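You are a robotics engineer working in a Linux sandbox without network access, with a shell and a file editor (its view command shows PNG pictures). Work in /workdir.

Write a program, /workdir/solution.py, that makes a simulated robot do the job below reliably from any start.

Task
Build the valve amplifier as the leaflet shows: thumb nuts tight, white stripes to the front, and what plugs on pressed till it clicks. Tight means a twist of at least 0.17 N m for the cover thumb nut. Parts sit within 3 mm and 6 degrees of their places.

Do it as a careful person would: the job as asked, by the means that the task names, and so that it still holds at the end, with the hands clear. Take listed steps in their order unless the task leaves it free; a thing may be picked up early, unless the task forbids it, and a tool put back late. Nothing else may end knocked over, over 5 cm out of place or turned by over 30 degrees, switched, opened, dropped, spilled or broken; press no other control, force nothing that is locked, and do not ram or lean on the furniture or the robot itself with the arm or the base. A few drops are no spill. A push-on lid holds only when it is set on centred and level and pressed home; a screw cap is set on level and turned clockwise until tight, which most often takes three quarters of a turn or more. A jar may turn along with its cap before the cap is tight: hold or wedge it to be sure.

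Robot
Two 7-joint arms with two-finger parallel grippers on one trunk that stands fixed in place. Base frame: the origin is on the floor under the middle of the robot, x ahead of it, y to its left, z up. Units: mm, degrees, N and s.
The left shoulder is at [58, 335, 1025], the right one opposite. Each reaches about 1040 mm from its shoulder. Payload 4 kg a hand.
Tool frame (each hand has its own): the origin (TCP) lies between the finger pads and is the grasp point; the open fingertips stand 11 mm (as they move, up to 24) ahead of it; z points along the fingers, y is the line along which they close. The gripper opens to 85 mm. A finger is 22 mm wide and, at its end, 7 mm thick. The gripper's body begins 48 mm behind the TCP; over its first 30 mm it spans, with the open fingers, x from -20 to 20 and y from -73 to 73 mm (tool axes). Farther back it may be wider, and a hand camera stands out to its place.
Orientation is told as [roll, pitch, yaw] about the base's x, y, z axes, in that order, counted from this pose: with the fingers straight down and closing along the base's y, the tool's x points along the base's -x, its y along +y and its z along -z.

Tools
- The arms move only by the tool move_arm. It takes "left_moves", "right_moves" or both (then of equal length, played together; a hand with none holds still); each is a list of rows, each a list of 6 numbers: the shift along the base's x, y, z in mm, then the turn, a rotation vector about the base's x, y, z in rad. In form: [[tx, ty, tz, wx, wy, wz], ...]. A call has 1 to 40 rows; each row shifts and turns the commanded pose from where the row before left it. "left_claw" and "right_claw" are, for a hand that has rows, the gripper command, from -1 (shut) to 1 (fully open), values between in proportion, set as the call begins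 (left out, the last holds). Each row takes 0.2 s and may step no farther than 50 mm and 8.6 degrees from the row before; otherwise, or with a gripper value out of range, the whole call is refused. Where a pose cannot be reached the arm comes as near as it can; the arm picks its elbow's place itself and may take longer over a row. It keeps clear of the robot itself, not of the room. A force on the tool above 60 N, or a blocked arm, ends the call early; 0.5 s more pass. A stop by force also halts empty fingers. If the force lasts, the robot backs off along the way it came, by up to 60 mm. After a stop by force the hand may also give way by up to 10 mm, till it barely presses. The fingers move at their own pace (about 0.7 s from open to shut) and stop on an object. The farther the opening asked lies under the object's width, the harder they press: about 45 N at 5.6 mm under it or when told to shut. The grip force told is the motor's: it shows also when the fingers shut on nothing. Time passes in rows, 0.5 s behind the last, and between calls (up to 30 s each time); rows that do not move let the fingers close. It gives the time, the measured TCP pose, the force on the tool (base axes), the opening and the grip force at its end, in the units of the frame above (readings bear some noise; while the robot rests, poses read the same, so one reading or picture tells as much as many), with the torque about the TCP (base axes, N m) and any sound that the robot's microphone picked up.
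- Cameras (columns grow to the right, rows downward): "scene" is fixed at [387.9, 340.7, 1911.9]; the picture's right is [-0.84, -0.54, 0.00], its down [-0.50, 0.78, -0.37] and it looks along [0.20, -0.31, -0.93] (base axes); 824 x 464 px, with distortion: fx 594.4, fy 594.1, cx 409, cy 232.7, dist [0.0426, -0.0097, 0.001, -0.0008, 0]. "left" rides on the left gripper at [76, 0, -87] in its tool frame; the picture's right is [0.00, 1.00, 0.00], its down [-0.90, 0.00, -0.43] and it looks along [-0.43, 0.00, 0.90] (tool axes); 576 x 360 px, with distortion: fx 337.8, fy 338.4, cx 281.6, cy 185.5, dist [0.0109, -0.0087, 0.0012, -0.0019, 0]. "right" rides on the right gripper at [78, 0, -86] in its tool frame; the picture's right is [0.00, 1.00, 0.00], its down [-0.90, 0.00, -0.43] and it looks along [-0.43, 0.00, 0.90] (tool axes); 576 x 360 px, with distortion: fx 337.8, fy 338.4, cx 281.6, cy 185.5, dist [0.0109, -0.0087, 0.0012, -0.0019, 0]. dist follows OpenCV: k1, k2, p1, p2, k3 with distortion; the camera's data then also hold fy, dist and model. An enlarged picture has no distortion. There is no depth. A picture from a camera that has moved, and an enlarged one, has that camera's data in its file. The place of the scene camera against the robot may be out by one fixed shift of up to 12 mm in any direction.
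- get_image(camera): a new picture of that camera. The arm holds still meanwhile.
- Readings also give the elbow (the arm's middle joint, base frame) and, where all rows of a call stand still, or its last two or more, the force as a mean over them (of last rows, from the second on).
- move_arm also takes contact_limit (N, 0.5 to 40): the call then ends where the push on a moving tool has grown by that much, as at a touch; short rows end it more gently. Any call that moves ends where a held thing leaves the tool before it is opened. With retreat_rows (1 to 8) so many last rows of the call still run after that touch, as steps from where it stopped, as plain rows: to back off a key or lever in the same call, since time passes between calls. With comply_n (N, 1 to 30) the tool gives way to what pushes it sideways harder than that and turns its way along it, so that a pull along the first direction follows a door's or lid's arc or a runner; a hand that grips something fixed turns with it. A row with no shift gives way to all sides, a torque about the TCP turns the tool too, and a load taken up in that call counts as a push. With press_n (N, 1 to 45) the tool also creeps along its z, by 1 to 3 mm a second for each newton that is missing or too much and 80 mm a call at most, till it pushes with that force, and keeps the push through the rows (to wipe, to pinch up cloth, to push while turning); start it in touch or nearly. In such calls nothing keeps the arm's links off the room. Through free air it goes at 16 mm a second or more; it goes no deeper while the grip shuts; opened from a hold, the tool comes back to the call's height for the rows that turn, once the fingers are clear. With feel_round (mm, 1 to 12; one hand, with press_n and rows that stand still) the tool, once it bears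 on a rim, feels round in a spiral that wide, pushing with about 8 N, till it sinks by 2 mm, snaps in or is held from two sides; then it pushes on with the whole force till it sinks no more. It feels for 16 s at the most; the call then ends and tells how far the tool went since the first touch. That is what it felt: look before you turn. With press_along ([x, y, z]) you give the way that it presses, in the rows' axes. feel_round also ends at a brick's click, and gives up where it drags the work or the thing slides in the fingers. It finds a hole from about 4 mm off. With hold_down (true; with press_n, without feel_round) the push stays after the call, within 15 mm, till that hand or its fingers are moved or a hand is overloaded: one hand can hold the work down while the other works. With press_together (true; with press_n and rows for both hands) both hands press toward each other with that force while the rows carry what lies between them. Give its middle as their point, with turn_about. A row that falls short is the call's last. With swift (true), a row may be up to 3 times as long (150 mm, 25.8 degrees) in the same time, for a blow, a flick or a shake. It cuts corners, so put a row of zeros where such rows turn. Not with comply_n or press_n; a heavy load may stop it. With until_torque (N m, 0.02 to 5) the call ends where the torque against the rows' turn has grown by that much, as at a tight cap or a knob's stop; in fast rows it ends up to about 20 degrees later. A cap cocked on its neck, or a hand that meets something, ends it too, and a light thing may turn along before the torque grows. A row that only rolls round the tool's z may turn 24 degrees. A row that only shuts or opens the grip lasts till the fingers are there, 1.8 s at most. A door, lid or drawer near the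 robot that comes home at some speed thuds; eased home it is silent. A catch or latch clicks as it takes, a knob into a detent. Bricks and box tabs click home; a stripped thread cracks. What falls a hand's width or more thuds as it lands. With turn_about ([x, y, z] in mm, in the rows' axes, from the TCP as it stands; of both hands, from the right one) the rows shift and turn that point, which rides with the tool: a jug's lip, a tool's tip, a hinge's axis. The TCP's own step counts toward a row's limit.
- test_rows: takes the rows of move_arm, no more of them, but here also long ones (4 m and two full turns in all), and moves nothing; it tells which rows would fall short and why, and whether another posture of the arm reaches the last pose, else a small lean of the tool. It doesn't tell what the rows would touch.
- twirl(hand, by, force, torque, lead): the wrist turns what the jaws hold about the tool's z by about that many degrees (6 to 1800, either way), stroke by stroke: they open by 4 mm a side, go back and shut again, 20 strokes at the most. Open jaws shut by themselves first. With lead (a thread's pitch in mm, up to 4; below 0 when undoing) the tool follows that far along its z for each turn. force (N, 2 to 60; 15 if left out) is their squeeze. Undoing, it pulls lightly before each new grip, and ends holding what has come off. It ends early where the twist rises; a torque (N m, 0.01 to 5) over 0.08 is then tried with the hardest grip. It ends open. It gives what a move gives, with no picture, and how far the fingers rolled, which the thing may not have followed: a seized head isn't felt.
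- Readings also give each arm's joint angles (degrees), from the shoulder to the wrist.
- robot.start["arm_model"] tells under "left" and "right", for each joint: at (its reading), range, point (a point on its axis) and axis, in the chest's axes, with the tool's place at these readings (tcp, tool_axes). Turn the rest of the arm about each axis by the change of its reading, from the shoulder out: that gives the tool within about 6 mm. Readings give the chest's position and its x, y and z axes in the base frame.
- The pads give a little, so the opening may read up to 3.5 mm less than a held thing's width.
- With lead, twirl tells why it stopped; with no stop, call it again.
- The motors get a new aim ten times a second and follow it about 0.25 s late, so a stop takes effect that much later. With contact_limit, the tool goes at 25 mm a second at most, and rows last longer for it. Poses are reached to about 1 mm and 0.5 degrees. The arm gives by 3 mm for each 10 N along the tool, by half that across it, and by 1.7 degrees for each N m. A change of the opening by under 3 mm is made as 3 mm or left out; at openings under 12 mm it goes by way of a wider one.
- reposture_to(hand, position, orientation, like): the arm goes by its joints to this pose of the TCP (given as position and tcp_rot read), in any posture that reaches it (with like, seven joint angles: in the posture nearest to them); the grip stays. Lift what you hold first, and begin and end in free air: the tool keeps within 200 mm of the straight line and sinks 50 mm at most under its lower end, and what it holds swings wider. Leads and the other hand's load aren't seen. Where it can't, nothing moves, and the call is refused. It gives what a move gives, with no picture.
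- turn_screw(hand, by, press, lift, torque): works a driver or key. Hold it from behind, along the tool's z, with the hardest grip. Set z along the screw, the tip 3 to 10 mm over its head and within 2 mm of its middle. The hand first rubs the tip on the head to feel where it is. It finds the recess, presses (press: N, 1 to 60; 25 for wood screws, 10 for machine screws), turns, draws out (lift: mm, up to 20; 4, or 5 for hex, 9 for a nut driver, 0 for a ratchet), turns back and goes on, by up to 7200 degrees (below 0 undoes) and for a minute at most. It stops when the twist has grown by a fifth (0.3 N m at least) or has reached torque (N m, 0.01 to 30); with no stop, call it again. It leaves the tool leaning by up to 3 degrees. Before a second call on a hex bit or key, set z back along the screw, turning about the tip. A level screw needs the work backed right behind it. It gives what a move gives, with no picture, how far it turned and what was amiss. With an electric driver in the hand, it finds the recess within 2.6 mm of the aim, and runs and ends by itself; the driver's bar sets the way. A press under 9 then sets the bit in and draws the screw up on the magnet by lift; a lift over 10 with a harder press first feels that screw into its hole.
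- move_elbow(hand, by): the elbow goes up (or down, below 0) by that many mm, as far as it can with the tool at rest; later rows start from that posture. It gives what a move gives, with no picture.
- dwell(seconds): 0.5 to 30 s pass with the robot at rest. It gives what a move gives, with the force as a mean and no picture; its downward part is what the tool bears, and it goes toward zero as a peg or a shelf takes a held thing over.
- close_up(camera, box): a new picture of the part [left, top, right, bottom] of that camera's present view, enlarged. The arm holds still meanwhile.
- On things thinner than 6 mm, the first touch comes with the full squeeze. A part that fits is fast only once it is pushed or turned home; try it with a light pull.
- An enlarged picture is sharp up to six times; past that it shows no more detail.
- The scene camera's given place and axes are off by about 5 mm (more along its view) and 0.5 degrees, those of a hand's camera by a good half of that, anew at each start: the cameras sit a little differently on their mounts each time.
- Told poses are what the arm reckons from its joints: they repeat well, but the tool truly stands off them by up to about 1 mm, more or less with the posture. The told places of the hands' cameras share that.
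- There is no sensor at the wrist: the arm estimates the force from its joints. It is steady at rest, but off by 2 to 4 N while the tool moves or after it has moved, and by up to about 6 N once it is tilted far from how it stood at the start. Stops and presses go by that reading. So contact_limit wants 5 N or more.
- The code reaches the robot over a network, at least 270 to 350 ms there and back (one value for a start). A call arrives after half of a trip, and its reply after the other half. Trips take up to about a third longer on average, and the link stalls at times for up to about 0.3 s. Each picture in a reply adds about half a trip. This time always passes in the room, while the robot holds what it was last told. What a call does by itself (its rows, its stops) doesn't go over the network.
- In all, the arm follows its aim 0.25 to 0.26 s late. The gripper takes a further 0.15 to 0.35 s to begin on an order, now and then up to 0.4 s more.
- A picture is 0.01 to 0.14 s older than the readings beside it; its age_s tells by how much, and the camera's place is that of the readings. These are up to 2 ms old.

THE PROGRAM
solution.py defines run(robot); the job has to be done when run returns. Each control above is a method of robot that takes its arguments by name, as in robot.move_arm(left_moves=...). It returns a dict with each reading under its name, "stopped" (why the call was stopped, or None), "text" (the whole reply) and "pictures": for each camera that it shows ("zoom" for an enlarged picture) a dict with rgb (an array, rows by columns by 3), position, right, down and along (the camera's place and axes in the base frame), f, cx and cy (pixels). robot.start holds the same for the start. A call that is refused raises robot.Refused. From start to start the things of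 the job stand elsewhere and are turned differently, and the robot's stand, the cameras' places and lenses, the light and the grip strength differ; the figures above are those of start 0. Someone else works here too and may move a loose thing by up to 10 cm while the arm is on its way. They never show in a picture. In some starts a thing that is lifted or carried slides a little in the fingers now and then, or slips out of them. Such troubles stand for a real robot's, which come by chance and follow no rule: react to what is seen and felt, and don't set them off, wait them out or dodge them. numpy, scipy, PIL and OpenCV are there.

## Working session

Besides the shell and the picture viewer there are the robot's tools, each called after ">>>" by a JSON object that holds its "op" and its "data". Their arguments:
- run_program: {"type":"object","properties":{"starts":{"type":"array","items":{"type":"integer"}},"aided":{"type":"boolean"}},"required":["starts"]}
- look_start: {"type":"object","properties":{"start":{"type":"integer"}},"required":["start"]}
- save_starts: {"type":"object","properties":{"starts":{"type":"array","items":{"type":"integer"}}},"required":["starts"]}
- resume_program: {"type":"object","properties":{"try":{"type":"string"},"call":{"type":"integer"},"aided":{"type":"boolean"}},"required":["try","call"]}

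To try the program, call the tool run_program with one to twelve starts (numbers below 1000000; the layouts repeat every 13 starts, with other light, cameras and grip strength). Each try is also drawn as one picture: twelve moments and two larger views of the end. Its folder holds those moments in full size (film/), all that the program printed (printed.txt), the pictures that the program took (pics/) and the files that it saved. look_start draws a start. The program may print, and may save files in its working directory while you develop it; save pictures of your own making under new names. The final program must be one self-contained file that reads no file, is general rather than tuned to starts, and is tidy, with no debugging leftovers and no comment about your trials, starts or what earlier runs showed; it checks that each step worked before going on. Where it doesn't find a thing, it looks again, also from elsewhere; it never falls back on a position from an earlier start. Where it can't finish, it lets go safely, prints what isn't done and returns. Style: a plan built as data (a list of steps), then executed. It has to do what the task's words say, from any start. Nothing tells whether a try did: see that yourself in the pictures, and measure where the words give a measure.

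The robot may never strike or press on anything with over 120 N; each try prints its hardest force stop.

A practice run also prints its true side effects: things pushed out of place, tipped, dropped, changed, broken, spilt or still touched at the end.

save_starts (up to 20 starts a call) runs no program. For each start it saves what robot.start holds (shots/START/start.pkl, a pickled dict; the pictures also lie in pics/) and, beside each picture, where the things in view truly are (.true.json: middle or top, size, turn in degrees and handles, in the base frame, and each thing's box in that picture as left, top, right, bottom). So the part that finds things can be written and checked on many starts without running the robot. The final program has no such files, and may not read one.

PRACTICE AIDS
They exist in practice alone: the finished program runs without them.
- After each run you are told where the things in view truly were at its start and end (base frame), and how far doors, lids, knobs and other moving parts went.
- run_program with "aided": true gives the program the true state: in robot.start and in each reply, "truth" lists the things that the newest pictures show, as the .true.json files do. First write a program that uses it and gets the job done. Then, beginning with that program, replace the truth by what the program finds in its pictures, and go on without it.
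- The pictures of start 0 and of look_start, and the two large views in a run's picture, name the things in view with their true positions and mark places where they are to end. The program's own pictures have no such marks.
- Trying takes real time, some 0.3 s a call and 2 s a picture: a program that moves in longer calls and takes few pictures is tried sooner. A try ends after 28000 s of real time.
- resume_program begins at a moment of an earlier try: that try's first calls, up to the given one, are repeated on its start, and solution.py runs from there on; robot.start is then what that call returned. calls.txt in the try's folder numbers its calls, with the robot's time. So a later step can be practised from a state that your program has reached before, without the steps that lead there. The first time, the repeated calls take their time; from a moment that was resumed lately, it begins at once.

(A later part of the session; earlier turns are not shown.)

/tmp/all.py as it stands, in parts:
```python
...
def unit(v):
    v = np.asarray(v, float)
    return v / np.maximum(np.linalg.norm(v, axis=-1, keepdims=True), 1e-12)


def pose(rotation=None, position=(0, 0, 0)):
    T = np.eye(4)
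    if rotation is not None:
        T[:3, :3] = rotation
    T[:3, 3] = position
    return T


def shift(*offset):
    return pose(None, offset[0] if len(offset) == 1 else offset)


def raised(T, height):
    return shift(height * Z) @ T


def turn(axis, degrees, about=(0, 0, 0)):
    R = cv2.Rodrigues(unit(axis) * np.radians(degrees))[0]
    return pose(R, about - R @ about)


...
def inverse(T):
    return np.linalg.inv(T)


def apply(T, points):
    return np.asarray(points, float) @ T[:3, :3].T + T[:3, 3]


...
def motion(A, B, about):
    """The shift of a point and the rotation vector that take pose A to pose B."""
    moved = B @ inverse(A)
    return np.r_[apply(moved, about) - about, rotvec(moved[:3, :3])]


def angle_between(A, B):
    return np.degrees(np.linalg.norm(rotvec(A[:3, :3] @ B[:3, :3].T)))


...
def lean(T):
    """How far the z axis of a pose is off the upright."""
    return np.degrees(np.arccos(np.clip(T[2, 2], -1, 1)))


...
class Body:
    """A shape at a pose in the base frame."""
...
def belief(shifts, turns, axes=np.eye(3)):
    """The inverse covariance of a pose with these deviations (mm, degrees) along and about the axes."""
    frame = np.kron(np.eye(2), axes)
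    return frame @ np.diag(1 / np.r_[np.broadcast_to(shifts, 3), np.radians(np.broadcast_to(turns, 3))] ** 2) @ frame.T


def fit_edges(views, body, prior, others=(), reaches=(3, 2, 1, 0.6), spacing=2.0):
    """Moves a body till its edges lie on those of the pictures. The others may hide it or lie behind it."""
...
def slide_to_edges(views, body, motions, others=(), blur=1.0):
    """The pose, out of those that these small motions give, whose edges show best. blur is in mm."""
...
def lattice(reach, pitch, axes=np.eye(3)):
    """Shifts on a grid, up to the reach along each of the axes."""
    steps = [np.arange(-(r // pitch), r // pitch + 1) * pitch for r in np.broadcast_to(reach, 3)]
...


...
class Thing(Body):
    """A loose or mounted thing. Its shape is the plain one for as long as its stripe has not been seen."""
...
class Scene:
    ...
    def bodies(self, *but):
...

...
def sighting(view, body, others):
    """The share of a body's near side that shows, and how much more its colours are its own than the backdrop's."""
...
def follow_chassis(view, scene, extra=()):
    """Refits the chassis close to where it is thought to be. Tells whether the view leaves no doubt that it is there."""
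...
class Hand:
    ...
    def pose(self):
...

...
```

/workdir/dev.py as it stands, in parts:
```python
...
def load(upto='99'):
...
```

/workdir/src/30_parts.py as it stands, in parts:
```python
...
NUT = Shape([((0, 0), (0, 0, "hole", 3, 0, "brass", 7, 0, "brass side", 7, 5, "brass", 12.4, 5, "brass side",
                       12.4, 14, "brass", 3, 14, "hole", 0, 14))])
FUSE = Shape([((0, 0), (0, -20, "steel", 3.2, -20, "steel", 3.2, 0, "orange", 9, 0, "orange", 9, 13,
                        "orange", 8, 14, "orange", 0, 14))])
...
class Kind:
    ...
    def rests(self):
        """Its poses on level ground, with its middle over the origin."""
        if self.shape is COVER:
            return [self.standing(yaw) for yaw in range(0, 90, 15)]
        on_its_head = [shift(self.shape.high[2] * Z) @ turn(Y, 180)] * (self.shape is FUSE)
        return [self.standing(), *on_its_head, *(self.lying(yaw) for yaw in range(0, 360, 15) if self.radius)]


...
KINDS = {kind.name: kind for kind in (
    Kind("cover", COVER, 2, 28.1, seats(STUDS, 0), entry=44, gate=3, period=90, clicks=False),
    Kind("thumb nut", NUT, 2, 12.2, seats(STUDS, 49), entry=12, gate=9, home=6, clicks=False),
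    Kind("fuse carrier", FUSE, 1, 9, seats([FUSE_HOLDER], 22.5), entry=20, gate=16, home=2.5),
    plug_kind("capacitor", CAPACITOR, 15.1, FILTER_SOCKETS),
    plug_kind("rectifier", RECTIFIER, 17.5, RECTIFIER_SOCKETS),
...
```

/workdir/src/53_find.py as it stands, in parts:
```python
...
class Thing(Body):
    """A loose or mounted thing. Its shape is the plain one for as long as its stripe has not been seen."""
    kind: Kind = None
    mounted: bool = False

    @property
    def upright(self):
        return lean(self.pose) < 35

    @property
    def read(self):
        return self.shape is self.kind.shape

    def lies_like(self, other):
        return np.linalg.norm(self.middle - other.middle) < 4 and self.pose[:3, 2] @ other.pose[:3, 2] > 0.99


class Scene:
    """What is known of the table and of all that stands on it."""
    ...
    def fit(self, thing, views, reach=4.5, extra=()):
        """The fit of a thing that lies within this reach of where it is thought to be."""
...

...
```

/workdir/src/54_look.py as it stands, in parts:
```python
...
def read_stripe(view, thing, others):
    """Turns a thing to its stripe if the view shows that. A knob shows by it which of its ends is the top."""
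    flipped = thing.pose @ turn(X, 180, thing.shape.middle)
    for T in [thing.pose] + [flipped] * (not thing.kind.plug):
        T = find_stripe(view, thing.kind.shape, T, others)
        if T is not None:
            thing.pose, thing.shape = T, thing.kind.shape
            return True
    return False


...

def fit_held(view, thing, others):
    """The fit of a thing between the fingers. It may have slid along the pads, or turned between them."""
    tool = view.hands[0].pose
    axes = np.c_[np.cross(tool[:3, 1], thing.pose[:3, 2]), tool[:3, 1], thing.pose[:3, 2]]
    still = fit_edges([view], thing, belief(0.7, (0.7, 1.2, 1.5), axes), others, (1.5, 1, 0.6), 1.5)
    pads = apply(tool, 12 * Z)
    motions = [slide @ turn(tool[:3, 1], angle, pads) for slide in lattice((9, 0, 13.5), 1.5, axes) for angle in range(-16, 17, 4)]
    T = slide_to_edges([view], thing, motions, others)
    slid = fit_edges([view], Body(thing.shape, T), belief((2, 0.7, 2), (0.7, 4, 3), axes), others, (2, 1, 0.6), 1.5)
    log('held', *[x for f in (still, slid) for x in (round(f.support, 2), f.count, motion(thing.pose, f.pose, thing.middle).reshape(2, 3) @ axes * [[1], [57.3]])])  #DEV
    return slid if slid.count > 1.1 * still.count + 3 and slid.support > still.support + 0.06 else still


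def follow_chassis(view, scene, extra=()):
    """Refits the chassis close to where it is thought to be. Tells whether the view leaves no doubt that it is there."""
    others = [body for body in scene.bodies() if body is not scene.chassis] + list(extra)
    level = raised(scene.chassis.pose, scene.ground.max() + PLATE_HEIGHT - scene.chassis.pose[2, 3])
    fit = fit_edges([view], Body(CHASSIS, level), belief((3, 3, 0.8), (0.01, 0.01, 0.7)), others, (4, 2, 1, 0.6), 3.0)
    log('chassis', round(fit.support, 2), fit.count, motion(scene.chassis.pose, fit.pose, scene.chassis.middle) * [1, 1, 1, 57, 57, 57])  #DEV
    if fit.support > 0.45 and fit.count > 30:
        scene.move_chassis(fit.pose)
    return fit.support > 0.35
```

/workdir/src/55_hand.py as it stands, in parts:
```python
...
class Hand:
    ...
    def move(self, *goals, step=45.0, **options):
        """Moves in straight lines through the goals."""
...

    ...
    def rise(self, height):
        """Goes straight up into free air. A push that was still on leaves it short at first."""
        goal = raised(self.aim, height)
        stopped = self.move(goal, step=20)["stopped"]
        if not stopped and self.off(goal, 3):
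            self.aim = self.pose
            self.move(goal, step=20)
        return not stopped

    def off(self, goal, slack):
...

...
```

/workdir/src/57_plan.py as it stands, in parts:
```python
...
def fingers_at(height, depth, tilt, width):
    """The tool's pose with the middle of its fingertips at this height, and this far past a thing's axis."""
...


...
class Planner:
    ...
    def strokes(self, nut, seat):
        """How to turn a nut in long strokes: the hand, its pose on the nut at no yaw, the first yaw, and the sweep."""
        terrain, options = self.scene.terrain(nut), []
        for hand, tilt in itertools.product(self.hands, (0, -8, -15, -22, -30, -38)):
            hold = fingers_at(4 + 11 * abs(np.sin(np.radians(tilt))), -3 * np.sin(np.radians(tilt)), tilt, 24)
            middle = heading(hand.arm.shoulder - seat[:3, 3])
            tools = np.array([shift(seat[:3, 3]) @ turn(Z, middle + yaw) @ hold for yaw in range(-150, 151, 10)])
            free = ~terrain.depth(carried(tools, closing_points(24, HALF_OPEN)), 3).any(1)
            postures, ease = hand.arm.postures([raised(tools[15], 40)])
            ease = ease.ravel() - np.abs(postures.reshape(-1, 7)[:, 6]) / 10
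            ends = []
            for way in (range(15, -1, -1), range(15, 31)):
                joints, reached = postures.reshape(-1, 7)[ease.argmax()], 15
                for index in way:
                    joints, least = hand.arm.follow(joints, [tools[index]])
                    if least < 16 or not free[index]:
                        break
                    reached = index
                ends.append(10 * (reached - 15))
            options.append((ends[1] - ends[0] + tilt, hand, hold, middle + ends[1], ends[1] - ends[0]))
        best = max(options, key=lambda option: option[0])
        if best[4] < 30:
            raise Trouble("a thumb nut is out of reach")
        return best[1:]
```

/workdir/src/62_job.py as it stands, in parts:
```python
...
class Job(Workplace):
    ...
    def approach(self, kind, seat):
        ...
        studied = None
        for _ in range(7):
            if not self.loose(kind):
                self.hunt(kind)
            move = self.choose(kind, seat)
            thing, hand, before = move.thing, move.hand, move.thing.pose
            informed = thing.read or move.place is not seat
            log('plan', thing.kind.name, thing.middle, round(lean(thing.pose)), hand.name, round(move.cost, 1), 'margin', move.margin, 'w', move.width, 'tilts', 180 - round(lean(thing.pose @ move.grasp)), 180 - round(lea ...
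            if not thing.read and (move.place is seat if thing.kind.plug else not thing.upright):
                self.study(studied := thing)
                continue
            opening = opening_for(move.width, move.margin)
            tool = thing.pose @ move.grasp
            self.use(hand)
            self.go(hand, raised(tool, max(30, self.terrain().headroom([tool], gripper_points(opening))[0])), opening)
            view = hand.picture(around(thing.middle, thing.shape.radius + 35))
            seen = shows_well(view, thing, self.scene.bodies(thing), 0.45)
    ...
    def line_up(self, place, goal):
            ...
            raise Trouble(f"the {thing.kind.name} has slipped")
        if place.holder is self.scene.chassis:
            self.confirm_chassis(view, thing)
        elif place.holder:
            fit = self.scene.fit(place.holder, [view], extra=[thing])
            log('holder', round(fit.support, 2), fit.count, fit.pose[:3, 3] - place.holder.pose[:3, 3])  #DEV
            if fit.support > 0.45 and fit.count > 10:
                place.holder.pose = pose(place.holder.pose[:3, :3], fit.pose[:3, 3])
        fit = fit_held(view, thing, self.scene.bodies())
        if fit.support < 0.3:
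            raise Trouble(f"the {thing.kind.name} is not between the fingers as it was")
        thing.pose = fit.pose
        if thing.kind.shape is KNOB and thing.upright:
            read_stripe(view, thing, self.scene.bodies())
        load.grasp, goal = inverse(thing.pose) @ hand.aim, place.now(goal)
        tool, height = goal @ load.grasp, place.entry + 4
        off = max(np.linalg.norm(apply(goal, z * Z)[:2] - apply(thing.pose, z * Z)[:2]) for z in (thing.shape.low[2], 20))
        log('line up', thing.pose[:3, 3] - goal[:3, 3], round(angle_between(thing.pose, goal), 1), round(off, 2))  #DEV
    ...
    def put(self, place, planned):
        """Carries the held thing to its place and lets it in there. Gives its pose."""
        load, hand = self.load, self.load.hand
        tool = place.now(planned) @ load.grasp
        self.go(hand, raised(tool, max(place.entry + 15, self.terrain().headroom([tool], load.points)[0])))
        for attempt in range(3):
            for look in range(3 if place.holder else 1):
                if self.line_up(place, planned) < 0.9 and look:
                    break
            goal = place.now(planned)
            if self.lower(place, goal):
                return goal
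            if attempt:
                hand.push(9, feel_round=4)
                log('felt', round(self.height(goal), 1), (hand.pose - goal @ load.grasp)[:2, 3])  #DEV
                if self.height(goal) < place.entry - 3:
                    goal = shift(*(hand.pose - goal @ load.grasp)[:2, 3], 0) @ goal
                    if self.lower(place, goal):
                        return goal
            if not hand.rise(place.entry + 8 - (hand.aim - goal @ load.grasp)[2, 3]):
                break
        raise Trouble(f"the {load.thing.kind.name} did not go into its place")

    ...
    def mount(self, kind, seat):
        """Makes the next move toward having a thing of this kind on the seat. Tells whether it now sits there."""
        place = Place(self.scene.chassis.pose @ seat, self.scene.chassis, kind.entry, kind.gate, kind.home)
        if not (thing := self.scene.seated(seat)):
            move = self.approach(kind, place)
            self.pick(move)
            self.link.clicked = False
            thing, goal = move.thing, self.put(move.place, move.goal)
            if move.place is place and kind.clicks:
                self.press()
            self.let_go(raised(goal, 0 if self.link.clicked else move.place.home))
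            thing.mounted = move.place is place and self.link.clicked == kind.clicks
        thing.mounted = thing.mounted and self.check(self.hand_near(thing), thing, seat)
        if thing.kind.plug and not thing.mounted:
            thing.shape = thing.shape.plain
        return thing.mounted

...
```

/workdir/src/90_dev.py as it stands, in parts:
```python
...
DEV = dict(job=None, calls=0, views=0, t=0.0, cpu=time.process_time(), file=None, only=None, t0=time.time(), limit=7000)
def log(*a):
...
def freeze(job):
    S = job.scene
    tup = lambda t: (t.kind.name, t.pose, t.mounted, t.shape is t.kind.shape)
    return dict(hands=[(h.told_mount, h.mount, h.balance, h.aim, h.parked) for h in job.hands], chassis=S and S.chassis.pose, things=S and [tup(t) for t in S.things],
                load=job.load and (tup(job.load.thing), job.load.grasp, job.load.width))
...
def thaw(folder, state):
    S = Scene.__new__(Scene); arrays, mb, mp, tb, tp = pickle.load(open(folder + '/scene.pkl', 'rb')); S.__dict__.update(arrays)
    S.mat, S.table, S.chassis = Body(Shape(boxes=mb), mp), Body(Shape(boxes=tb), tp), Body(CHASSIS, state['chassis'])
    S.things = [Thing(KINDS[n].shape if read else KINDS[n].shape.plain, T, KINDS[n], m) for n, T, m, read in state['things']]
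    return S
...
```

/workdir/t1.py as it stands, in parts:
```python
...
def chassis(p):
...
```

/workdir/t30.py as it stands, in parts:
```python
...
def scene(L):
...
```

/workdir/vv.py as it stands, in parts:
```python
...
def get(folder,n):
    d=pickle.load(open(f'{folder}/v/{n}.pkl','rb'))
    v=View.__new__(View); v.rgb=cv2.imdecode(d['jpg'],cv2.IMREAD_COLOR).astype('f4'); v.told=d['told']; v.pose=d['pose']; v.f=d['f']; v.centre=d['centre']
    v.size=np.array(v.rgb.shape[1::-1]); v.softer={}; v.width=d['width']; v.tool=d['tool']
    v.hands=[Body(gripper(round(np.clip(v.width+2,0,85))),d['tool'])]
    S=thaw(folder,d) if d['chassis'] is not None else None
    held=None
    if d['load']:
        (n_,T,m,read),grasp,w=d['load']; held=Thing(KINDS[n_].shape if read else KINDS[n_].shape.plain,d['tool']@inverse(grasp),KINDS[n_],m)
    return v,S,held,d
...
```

View /workdir/view/vv.png

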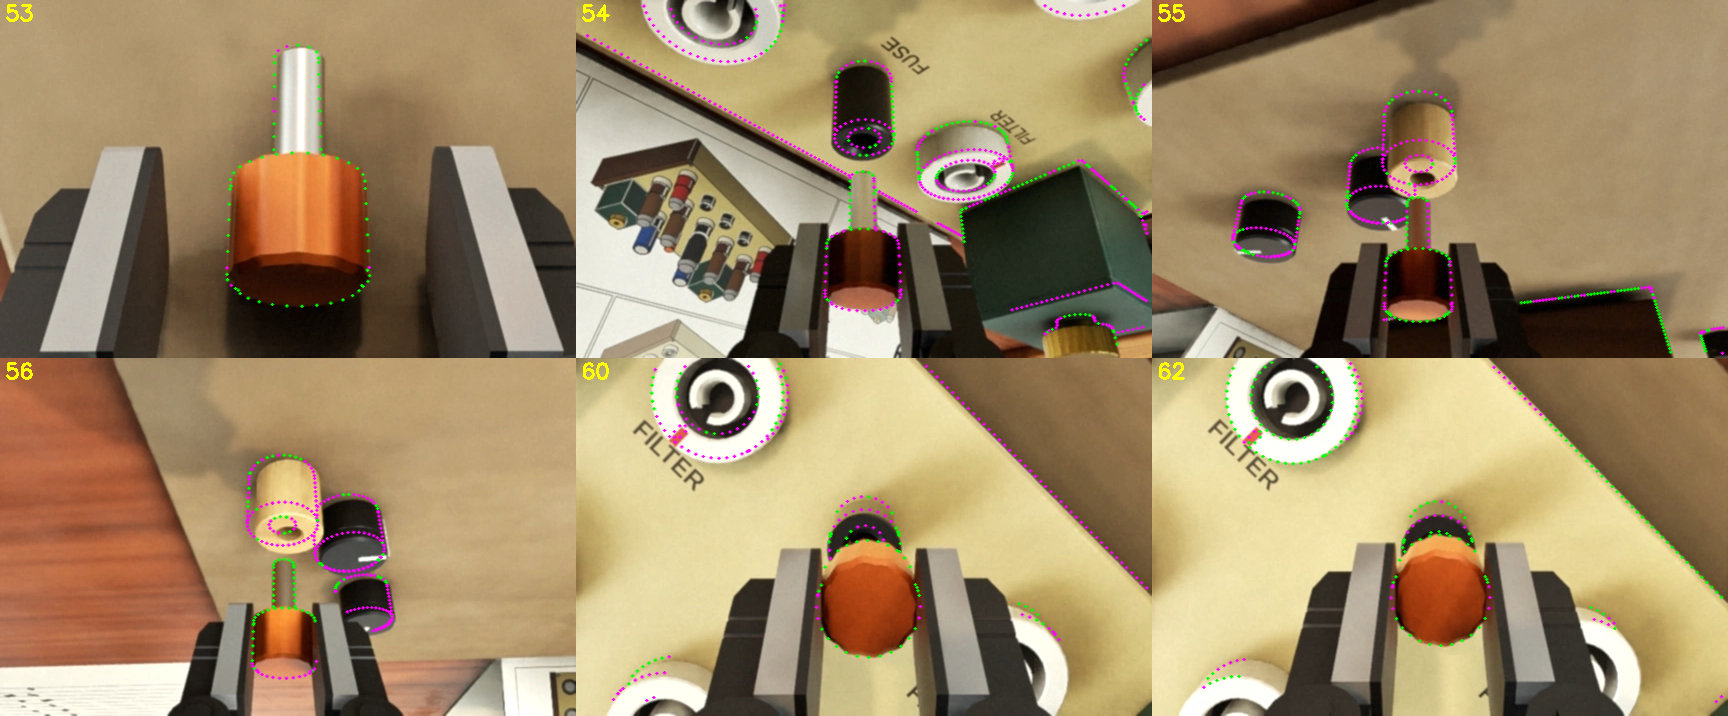

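```bash
cd /workdir; cat dev.py | head -40; cat all.sh both.sh; grep -h -B3 "left the tool" runs/017_start4/log.txt runs/018_start4/log.txt runs/019_start131/log.txt | grep -v "    mv" | cut -c1-170 | head -20
cat > mkheld.py <<'E'
import glob,pickle,os
out=[]
for f in sorted(glob.glob('runs/01[6-9]_*')+glob.glob('runs/020_*')):
    if not os.path.exists(f+'/scene.pkl'): continue
    n=len(glob.glob(f+'/v/*.pkl')); prev=None
    for i in range(1,n+1):
        try: d=pickle.load(open(f'{f}/v/{i}.pkl','rb'))
        except Exception: continue
        if d['load'] and not prev: out.append((f,i,d['load'][0][0]))
        prev=d['load']
pickle.dump(out,open('data/held.pkl','wb'))
import collections; print(len(out),collections.Counter(k for _,_,k in out))
E
python3 mkheld.py
```

```text
import glob,pickle,sys,time
def load(upto='99'):
    g={'__name__':'devmod'}
    import types
    m=types.ModuleType('devmod'); sys.modules['devmod']=m
    src=''.join(open(f).read() for f in sorted(glob.glob('/workdir/src/*.py')) if f.split('/')[-1][:2]<=upto)
    open('/tmp/all.py','w').write(src)
    exec(compile(src,'/tmp/all.py','exec'),m.__dict__)
    return {k:v for k,v in m.__dict__.items() if not k.startswith('__')}
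def overlay(G,view,bodies,others=(),S=2,spacing=1.5,fine=True):
    import cv2,numpy as np
    im=cv2.resize(np.clip(view.rgb,0,255).astype('u1'),None,fx=S,fy=S,interpolation=cv2.INTER_CUBIC)
    for b in bodies:
        o=G['Outline'](view,b,[x for x in others if x is not b],spacing)
        if len(o.local)<2: continue
        P,px,n=o.at(b.pose); off,w=o.measure(b.pose,1.0); g=view.grain(P)
        for p,nn,f,ww,gg in zip(px,n,off,w,g):
            ok=ww>0.3 and abs(f)<max(.45,1.5*gg)
            cv2.circle(im,tuple(((p+.5)*S*16-8).astype(int)),16,(0,255,0) if ok else (255,0,255),-1,cv2.LINE_AA,4)
    return im
def save(name,ims,cols=2):
    import cv2,numpy as np
    H=max(i.shape[0] for i in ims);W=max(i.shape[1] for i in ims)
    rows=(len(ims)+cols-1)//cols
    M=np.zeros((rows*H,cols*W,3),'u1')
    for k,i in enumerate(ims): M[k//cols*H:k//cols*H+i.shape[0],k%cols*W:k%cols*W+i.shape[1]]=i
    cv2.imwrite('/workdir/view/'+name+'.png',M[...,::-1])
def survey(L):
    import cv2
    f=glob.glob(f'/workdir/runs/01[56]_start{104+L}/survey.pkl')[0]
    D=pickle.load(open(f,'rb'))
    for d in D: d['pic']['rgb']=cv2.imdecode(d['pic'].pop('png'),cv2.IMREAD_COLOR)
    return D
def truths(D):
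    import numpy as np
    out=[]
    for d in D:
        for t in d['truth'] or []:
            if not any(o['name']==t['name'] and np.linalg.norm(np.subtract(o['centre'],t['centre']))<12 for o in out): out.append(t)
    return out
#!/bin/bash
# all.sh script: runs it over the whole survey set on two cores
export OMP_NUM_THREADS=1; cd /workdir; L=($(ls data/set | sed 's/.pkl//' | sort -n)); n=${#L[@]}; h=$((n/2))
python3 $1 ${L[@]:0:$h} > /tmp/a.txt 2>&1 & python3 $1 ${L[@]:$h} > /tmp/b.txt 2>&1; wait; cat /tmp/a.txt /tmp/b.txt
#!/bin/bash
export OMP_NUM_THREADS=1; cd /workdir
python3 $1 0 1 2 3 4 5 6 > /tmp/a.txt 2>&1 & python3 $1 7 8 9 10 11 12 > /tmp/b.txt 2>&1; wait; cat /tmp/a.txt /tmp/b.txt
[59 v21 132s] probe [-0.7  0.  -0. ] 24.0
[60 v21 133s] probe [-0.7  0.  -0. ] 24.0
[62 v21 141s] PRINT stopped, because the thumb nut is not on its stud. Not done: tighten thumb nut 1, put on fuse carrier 1, put on capacitor 1, put on capacitor 2, put o
[63 v21 143s]   call move_arm {} stopped in row 2 (left hand): the held thing left the tool; the commanded pose is now the measured one [] [1.5, -1.1, 0.6] 0.0 []
--
[66 v21 161s] stroke 560 140 0.07 [-0.3 -0.3 -0. ] [ 0.4  0.4 -2. ] 24.0 None
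[66 v21 161s] PRINT stopped, because a thumb nut did not get tight. Not done: tighten thumb nut 1
[67 v21 163s]   call move_arm {} stopped in row 5 (left hand): the held thing left the tool; the commanded pose is now the measured one [] [-0.9, 0.5, -2.5] 0.0 []
--
[122 v23 284s] stroke 135 0 0.14 0.1
[125 v23 292s]   call move_arm {'swift': True, 'until_torque': 0.55} stopped in row 4 (right hand): the held thing left the tool; the commanded pose is now the measured o
146 Counter({'power valve': 37, 'capacitor': 35, 'thumb nut': 23, 'cover': 18, 'fuse carrier': 13, 'driver valve': 12, 'rectifier': 6, 'knob': 2})
```

```bash
cd /workdir; cat > t50.py <<'E'
import vv,pickle,sys,time,numpy as np
globals().update(vv.G)
import devmod
devmod.log=lambda *a:None
H=pickle.load(open('data/held.pkl','rb'))[int(sys.argv[1])::2]
rng=np.random.default_rng(0); R=[]
def cand(view,thing,others):
    tool=view.hands[0].pose
    down=unit(Z-tool[:3,1]*tool[2,1])
    axes=np.c_[np.cross(tool[:3,1],down),tool[:3,1],down]
    still=fit_edges([view],thing,belief(0.7,(0.7,1.2,1.5),axes),others,(1.5,1,0.6),1.5)
    pads=apply(tool,12*Z)
    motions=[shift(-4.5*down)@slide@turn(tool[:3,1],angle,pads) for slide in lattice((3,0,6),1.5,axes) for angle in range(-15,16,3)]
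    T=slide_to_edges([view],thing,motions,others)
    slid=fit_edges([view],Body(thing.shape,T),belief((1,0.7,1),(0.7,2,1.5),axes),others,(1.5,1,0.6),1.5)
    c=[np.prod(sighting(view,Body(thing.shape,f.pose),others)) for f in (still,slid)]
    return still,slid,c,axes,pads
for f,i,k in H:
    v,S,held,d=vv.get(f,i)
    if abs(np.linalg.det(S.chassis.pose[:3,:3])-1)>0.01: continue
    follow_chassis(v,S,[held])
    others=[b for b in S.bodies() if b is not S.table]
    still,slid,c,axes,pads=cand(v,held,others); truth=still.pose
    tip=held.shape.low[2]*Z
    err=lambda T:(np.linalg.norm((apply(T,tip)-apply(truth,tip))[:2]),(apply(T,tip)-apply(truth,tip))[2],angle_between(T,truth))
    R.append((f,i,k,0,0,still.support,still.count,c[0],slid.support,slid.count,c[1],*err(still.pose),*err(slid.pose)))
    for s,a in ((rng.uniform(2,9),0),(rng.uniform(0,5),rng.choice([-1,1])*rng.uniform(4,12))):
        M=shift(-s*axes[:,2])@turn(axes[:,1],a,pads)
        b=Thing(held.shape,inverse(M)@truth,held.kind)
        still,slid,c,_,_=cand(v,b,others)
        R.append((f,i,k,s,a,still.support,still.count,c[0],slid.support,slid.count,c[1],*err(still.pose),*err(slid.pose)))
pickle.dump(R,open(f'/tmp/R{sys.argv[1]}.pkl','wb'))
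E
export OMP_NUM_THREADS=1; time (python3 t50.py 0 & python3 t50.py 1; wait)
cat > t51.py <<'E'
import pickle,numpy as np
np.set_printoptions(precision=2,suppress=True,linewidth=200)
R=pickle.load(open('/tmp/R0.pkl','rb'))+pickle.load(open('/tmp/R1.pkl','rb'))
K=np.array([r[2] for r in R]); A=np.array([r[3:] for r in R],float)
s,a,s0,n0,c0,s1,n1,c1,e0,z0,a0,e1,z1,a1=A.T
real=s>0
for k in set(K):
    m=(K==k)&~real; print(k,m.sum(),'support pct',np.percentile(s0[m],[0,10,50]),'colour',np.percentile(c0[m],[0,10,50]))
for name,acc in dict(old=(n1>1.1*n0+3)&(s1>s0+.06),col=(n1>1.1*n0+3)&(s1>s0+.06)&(c1>c0),col2=(n1>1.2*n0+4)&(s1>s0+.1)&(c1>c0),col3=(n1>1.1*n0+3)&(s1>s0+.06)&(c1>c0+.05),col4=(n1>1.2*n0+4)&(s1>s0+.1)&(c1>c0-.05),mix=(s1-s0+0.7*(c1-c0)>0.17)&(n1>n0+3),never=s<-1).items():
    e,z,an=np.where(acc,[e1,z1,a1],[e0,z0,a0]); bad=(e>1.5)|(abs(z)>3)|(an>5)
    print(name,'false',(bad&~real).sum(),'/',(~real).sum(),' missed',(bad&real).sum(),'/',real.sum(),' lateral missed',((e>1.5)&real).sum())
print('best possible',(real&((e1>1.5)|(abs(z1)>3)|(a1>5))&((e0>1.5)|(abs(z0)>3)|(a0>5))).sum())
m=~real&(n1>1.1*n0+3)&(s1>s0+.06)
for r,x in zip(np.array(R,object)[m],A[m]): print(r[:3],x[2:])
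E
python3 t51.py
```

```text
power valve 14 support pct [0.39 0.4  0.52] colour [2.04 2.56 3.02]
rectifier 6 support pct [0.54 0.66 0.79] colour [1.02 1.55 2.56]
fuse carrier 13 support pct [0.59 0.66 0.73] colour [1.58 2.25 3.85]
thumb nut 23 support pct [0.21 0.46 0.64] colour [2.07 2.86 3.95]
capacitor 32 support pct [0.36 0.62 0.86] colour [0.97 2.07 2.86]
knob 2 support pct [0.8  0.81 0.82] colour [4.11 4.13 4.22]
driver valve 1 support pct [0.68 0.68 0.68] colour [3.13 3.13 3.13]
cover 18 support pct [0.62 0.67 0.79] colour [2.   2.35 2.89]
old false 6 / 109  missed 154 / 218  lateral missed 104
col false 1 / 109  missed 162 / 218  lateral missed 104
col2 false 1 / 109  missed 164 / 218  lateral missed 104
col3 false 1 / 109  missed 162 / 218  lateral missed 102
col4 false 1 / 109  missed 159 / 218  lateral missed 102
mix false 2 / 109  missed 152 / 218  lateral missed 104
never false 0 / 109  missed 200 / 218  lateral missed 93
best possible 146
['runs/019_start132' 36 'driver valve'] [ 0.68 66.    3.13  0.86 78.    3.1   0.    0.    0.    2.35  1.82  4.91]
['runs/020_start143' 24 'thumb nut'] [ 0.42 37.    3.67  0.63 55.    3.67  0.    0.    0.    1.48  1.57  0.44]
['runs/020_start149' 83 'power valve'] [  0.4   27.     2.99   0.52  48.     2.33   0.     0.     0.     3.76 -10.87   0.92]
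['runs/020_start149' 91 'power valve'] [  0.39  26.     3.1    0.56  52.     2.42   0.     0.     0.     3.31 -11.02   1.55]
['runs/020_start143' 86 'capacitor'] [  0.6   88.     4.15   0.84 125.     4.06   0.     0.     0.     2.05  -1.18   3.24]
['runs/020_start149' 35 'thumb nut'] [ 0.21 13.    2.07  0.32 21.    2.41  0.    0.    0.    2.59  0.39 15.51]
['runs/020_start149' 87 'power valve'] [  0.4   27.     2.61   0.5   41.     1.67   0.     0.     0.     2.95 -10.57   9.15]
real	0m11.977s
user	0m23.206s
sys	0m0.215s
```

```bash
cd /workdir; python3 - <<'E'
import re
def sub(f,a,b,n=1):
    s=open(f).read(); assert s.count(a)>=1,(f,a); assert n==0 or s.count(a)==n,(f,a,s.count(a)); open(f,'w').write(s.replace(a,b))
F='src/53_find.py'
sub(F,'''    """A loose or mounted thing. Its shape is the plain one for as long as its stripe has not been seen."""
    kind: Kind = None
    mounted: bool = False
''','''    """A loose or mounted thing. Its shape has no stripe, so that only a reading of the stripe turns it about its axis."""
    kind: Kind = None
    mounted: bool = False
    stripe_seen: bool = False
''')
sub(F,'''    @property
    def read(self):
        return self.shape is self.kind.shape
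''','''    @property
    def lying(self):
        return 35 <= lean(self.pose) < 145

    @property
    def read(self):
        return self.stripe_seen or not self.kind.striped

    @property
    def overturned(self):
        """Its pose if its ends were the other way round."""
        return self.pose @ turn(X, 180, self.shape.middle)
''')
F='src/54_look.py'
sub(F,'''    flipped = thing.pose @ turn(X, 180, thing.shape.middle)
    for T in [thing.pose] + [flipped] * (not thing.kind.plug):''','''    for T in [thing.pose] + [thing.overturned] * (not thing.kind.plug):''')
sub(F,"thing.pose, thing.shape = T, thing.kind.shape","thing.pose, thing.stripe_seen = T, True")
s=open(F).read(); a=s.index('def fit_held'); b=s.index('def follow_chassis')
s=s[:a]+'''def fit_held(view, thing, others):
    """The fit of a thing between the fingers. It may have slid down the pads, or turned between them."""
    tool = view.hands[0].pose
    jaws, pads = tool[:3, 1], apply(tool, 12 * Z)
    up = unit(Z - jaws * jaws[2])
    axes = np.c_[np.cross(jaws, up), jaws, up]
    still = fit_edges([view], thing, belief(0.7, (0.7, 1.2, 1.5), axes), others, (1.5, 1, 0.6), 1.5)
    motions = [shift(-slide * up) @ turn(jaws, angle, pads) for slide in range(13) for angle in range(-15, 16, 3)]
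    T = slide_to_edges([view], thing, motions, others)
    slid = fit_edges([view], Body(thing.shape, T), belief((0.7, 0.7, 1.5), (0.7, 2, 1.5), axes), others, (1.5, 1, 0.6), 1.5)
    colours = [np.prod(sighting(view, Body(thing.shape, fit.pose), others)) for fit in (still, slid)]
    log('held', *[x for f, c in zip((still, slid), colours) for x in (round(f.support, 2), f.count, round(c, 2), motion(thing.pose, f.pose, thing.middle).reshape(2, 3) @ axes * [[1], [57.3]])])  #DEV
    better = slid.count > 1.1 * still.count + 3 and slid.support > still.support + 0.06 and colours[1] > colours[0] + 0.03
    return slid if better else still


'''+s[b:]
open(F,'w').write(s)
F='src/55_hand.py'
sub(F,'''        """Goes straight up into free air. A push that was still on leaves it short at first."""
        goal = raised(self.aim, height)
        stopped = self.move(goal, step=20)["stopped"]
        if not stopped and self.off(goal, 3):
            self.aim = self.pose
            self.move(goal, step=20)
        return not stopped
''','''        """Goes straight up, and tells whether it got there. A push that was still on leaves it short at first."""
        goal = raised(self.aim, height)
        for _ in range(2):
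            stopped = self.move(goal, step=20)["stopped"]
            if stopped or not self.off(goal, 4):
                return not stopped
            self.aim = self.pose
        return False
''')
F='src/57_plan.py'
sub(F,"hold = fingers_at(4 + 11 * abs(np.sin(np.radians(tilt))), -3 * np.sin(np.radians(tilt)), tilt, 24)","sine = np.sin(np.radians(-tilt))\n            hold = fingers_at(2 + 11 * sine, 13 * sine, tilt, 24)")
F='src/30_parts.py'
sub(F,"turn(Y, 180)] * (self.shape is FUSE)","turn(Y, 180)] * (self.shape in (FUSE, NUT))")
F='src/62_job.py'
sub(F,"move.place is seat if thing.kind.plug else not thing.upright","move.place is seat if thing.kind.plug else thing.lying")
sub(F,"        fit = fit_held(view, thing, self.scene.bodies())\n        if fit.support < 0.3:","        backdrop = [body for body in self.scene.bodies() if body is not self.scene.table]  # foreign things lie on that\n        fit = fit_held(view, thing, backdrop)\n        if fit.support < 0.3 and sighting(view, Body(thing.shape, fit.pose), backdrop)[1] < 1:")
sub(F,'''            if not hand.rise(place.entry + 8 - (hand.aim - goal @ load.grasp)[2, 3]):
                break
''','''            if not hand.rise(place.entry + 8 - (hand.aim - goal @ load.grasp)[2, 3]):
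                return goal  # only its place can hold it down
''')
sub(F,'''        if thing.kind.plug and not thing.mounted:
            thing.shape = thing.shape.plain
''','''        thing.stripe_seen = thing.stripe_seen and (thing.mounted or not thing.kind.plug)
''')
sub(F,"        thing.shape = thing.shape.plain\n","        thing.stripe_seen = False\n")
F='src/90_dev.py'
sub(F,"t.shape is t.kind.shape","t.read")
sub(F,"Thing(KINDS[n].shape if read else KINDS[n].shape.plain, T, KINDS[n], m)","Thing(KINDS[n].shape.plain, T, KINDS[n], m, read)")
sub('vv.py',"Thing(KINDS[n_].shape if read else KINDS[n_].shape.plain,d['tool']@inverse(grasp),KINDS[n_],m)","Thing(KINDS[n_].shape.plain,d['tool']@inverse(grasp),KINDS[n_],m,read)")
E
grep -n "shape\.plain\|kind\.shape" src/*.py | cut -c1-170
awk -F'[][ ]' '$2>=16 && $2<=26' runs/020_start145/log.txt | cut -c1-200; awk -F'[][ ]' '$2>=34 && $2<=42' runs/020_start147/log.txt | cut -c1-200
```

```text
src/53_find.py:271:        points = apply(T, thing.kind.shape.hull(4))
src/53_find.py:277:        if rough or (thing.kind.shape is COVER and rest[2] == 0):
src/53_find.py:302:        shape, rests = kind.shape.plain, np.array(kind.rests(), np.float32)
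src/53_find.py:320:        points = apply(thing.pose, thing.kind.shape.skin(5)[0])
src/53_find.py:351:                offer(Thing(kind.shape.plain, T, kind), "guessed", 1.3)
src/53_find.py:372:                            offer(Thing(kind.shape.plain, thing.pose, kind), "rival", 1.0)
src/54_look.py:62:        T = find_stripe(view, thing.kind.shape, T, others)
src/54_look.py:108:    flat = np.eye(3)[np.abs(jaws).argmax()] * np.sign(jaws[np.abs(jaws).argmax()]) if kind.shape is COVER else jaws * [1, 1, 0]
src/54_look.py:109:    pivot = apply(T, kind.shape.middle)
src/57_plan.py:30:    shape, found = kind.shape.plain, []
src/57_plan.py:98:        if 45 < lean(place.pose) < 135 and kind.shape is not COVER:  # a round thing on its side: begin with level jaws
src/57_plan.py:104:        hold, azimuth = np.nonzero((tilt < steepest) & (slope < 25) & ((across > 0.999) | (kind.shape is not COVER)))
src/57_plan.py:157:        upright = [Place(holder.pose @ kind.standing(), holder, -kind.shape.low[2]) for holder in holders
src/57_plan.py:158:                   if kind.shape.low[2] < 0 and all(distance(holder.pose, other.pose) > 30 for other in others)]
src/57_plan.py:159:        spots = self.roomy_spots(kind.shape.radius, terrain)
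src/57_plan.py:160:        upright += [Place(shift(spot)) for spot in spots if kind.shape.low[2] == 0]
src/60_work.py:25:        return np.vstack([gripper_points(self.width), apply(inverse(self.grasp), self.thing.kind.shape.hull(6))])
src/62_job.py:56:            if seen and thing.kind.shape is KNOB and thing.upright:
src/62_job.py:119:        if thing.kind.shape is KNOB and thing.upright:
src/62_job.py:194:            T = find_stripe(view, thing.kind.shape, fit.pose, others) if thing.kind.striped else fit.pose
src/62_job.py:334:            if kind.shape is NUT:
src/90_dev.py:46:    S.things = [Thing(KINDS[n].shape.plain, T, KINDS[n], m, read) for n, T, m, read in state['things']]
[16 v10 19s] fingers right 1.0 [ 1.8  2.  -0.6] [0.9 1.  1. ]
[16 v10 19s] survey [700.9 -20.6 812.2] -90.08127921549531 []
[16 v10 19s] PRINT done: find the chassis and the parts
[16 v10 19s] == done; next: put on cover 1 cpu 30 real 104
[16 v10 19s] plan cover [ 608.4 -269.4  786.3] 0 left 9.0 margin 9.0 w 56 tilts 30 30 to [763.1  97.3 812.2] 0 True
[17 v10 54s]     mv r 9 {} at [ 399.5 -499.1 1079.9] err [-0.5  0.9 -0.1] 0.3 F [1.1 2.  0.5] Mz 0.0 w 40.0 q [-50   4 -21  97  -4  70  31] 
[18 v10 58s]     mv l 17 {'_claw': 0.69} at [ 605.9 -265.9  845.7] err [-0.8 -0.1  0.5] 0.4 F [-0.4  2.1 -0.4] Mz -0.12 w 72.1 q [ 37  62 -17  50   6  40  20] 
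[19 v11 58s] review True cover 0 [ 608.4 -269.4  786.3] [ 1.9 -0.2  0.2] 0.72 94 4.9 4.8
[19 v11 58s] review False thumb nut 0 [ 683.  -313.9  769.2] [ 3.  -0.5  0.1] 0.68 47 4.8 3.5
[20 v11 60s]     mv l 1 {} at [ 608.1 -266.   844.2] err [-0.5 -0.  -1.3] 0.3 F [-1.4  1.7 -0.8] Mz 0.01 w 72.1 q [ 38  63 -16  49   6  41  19] 
[21 v11 63s]     mv l 6 {'limit': 9} at [ 608.2 -264.7  787.3] err [-0.4  1.3 -0.4] 0.3 F [-1.7  1.6 -0.1] Mz 0.06 w 72.1 q [ 37  67 -16  51   6  35  20] 
[22 v12 63s] at grasp 0.71 86 3.2 [ 0.1  0.3 -0.3 -0.4 -0.  -0. ] hand off [-0.5 -0.  -0.5]
[23 v12 66s]     mv l 1 {'_claw': -1.0} at [ 608.3 -264.7  787.8] err [-0.1  0.4  0.2] 0.1 F [-2.   0.5  0.2] Mz 0.11 w 59.7 q [ 37  67 -16  51   6  35  20] 
[23 v12 66s] 
[23 v12 66s] PRINT   the fingers did not close on the cover
[25 v12 69s]     mv l 1 {'_claw': 0.73} at [ 608.4 -264.7  787.8] err [0. 0. 0.] 0.1 F [-1.9  1.1 -0.1] Mz 0.09 w 74.0 q [ 37  67 -16  51   6  35  20] 
[25 v12 69s] plan cover [ 610.4 -269.3  786.1] 0 right 11.7 margin 9.0 w 56 tilts 30 30 to [763.1  97.3 812.2] 0 True
[26 v12 75s]     mv l 20 {} at [ 400.5  498.2 1077.9] err [ 0.5 -1.8 -2.1] 0.4 F [-0.8  0.4 -0.8] Mz -0.03 w 74.0 q [-22   3   8  98  -6  70  33] 
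[34 v15 98s] chassis 0.85 238 [-0.   0.   0.2 -0.  -0.  -0.1]
[34 v15 98s] check cover True 0.96 158 [-0.6 -0.1 -0.5] 0.8 0.2
[34 v15 98s] PRINT done: put on cover 1
[34 v15 98s] == done; next: put on cover 2 cpu 49 real 240
[34 v15 98s] plan cover [ 810.5 -446.1  780.1] 12 right 4.3 margin 9.0 w 56 tilts 23 20 to [ 762.5 -138.4  812. ] 0 True
[35 v15 103s]     mv r 15 {'_claw': 0.69} at [ 805.9 -448.7  841.4] err [ 0.  -1.2 -0.8] 0.1 F [ 0.4 -0.9 -2.7] Mz 0.16 w 72.0 q [-26  68 -32  40  11  63  19] 
[36 v16 103s] review True cover 15 [ 810.5 -446.1  780.1] [-1.1  0.9  0.6] 0.8 108 4.8 4.6
[36 v16 103s] review False fuse carrier 90 [ 784.8 -332.1  770.5] [-0.9 -2.9  0.1] 0.86 68 3.1 2.3
[37 v16 104s]     mv r 1 {} at [ 804.7 -445.8  841.3] err [-0.2  1.  -0.6] 0.2 F [-0.6 -0.6 -1.8] Mz -0.03 w 72.0 q [-25  70 -32  34  10  69  20] 
[38 v16 107s]   call move_arm {'contact_limit': 9} stopped in row 4 (right hand): the force on the tool changed by as much as was asked; the commanded pose now l [] [-0.9, -2.1, -2.4] 72.0 []
[38 v16 107s]     mv r 6 {'limit': 9} at [ 805.6 -449.8  821.7] err [ 0.7 -3.  38.1] 0.8 F [-0.9 -2.1 -2.4] Mz 0.15 w 72.0 q [-25  71 -31  36  11  66  20] 
[38 v16 107s] 
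[38 v16 107s] PRINT   the fingers met something on the way down to a cover
[39 v16 109s] plan cover [ 809.4 -445.3  780.7] 15 right 10.2 margin 9.0 w 56 tilts 23 20 to [ 762.5 -138.4  812. ] 0 True
[40 v16 116s]     mv r 26 {'_claw': 0.69} at [ 806.4 -446.7  844.4] err [1.5 0.1 0.3] 0.3 F [-1.2 -0.9 -1.6] Mz 0.01 w 72.0 q [ -18   67   -4   34  -18   70 -151] 
[41 v17 116s] review True cover 13 [ 809.4 -445.3  780.7] [ 1.1  0.1 -0.5] 0.82 168 5.0 4.8
[41 v17 116s] review False fuse carrier 90 [ 784.  -335.   770.6] [-0.7 -2.8  0. ] 0.55 40 2.1 2.5
[42 v17 117s]     mv r 1 {} at [ 805.8 -446.7  844.5] err [ 0.  -0.2  0.5] 0.3 F [-1.5 -1.9 -2.5] Mz 0.1 w 72.0 q [ -19   64   -5   42  -18   62 -150] 
```

```bash
cd /workdir; OMP_NUM_THREADS=1 python3 vv.py runs/020_start145 11 12 13 14; for s in 143 144 145 146 147 148 149; do grep "'_claw': -1.0" runs/020_start$s/log.txt | head -3 | sed 's/.* w \([0-9.]*\) q.*/\1/' | tr '\n' ' '; echo; done
```

```text
56.0 56.0 24.1 
56.0 56.0 25.6 
59.7 55.9 55.9 
55.9 57.4 25.1 
56.1 56.4 24.0 
56.2 56.2 24.1 
56.2 57.2 24.8 
```

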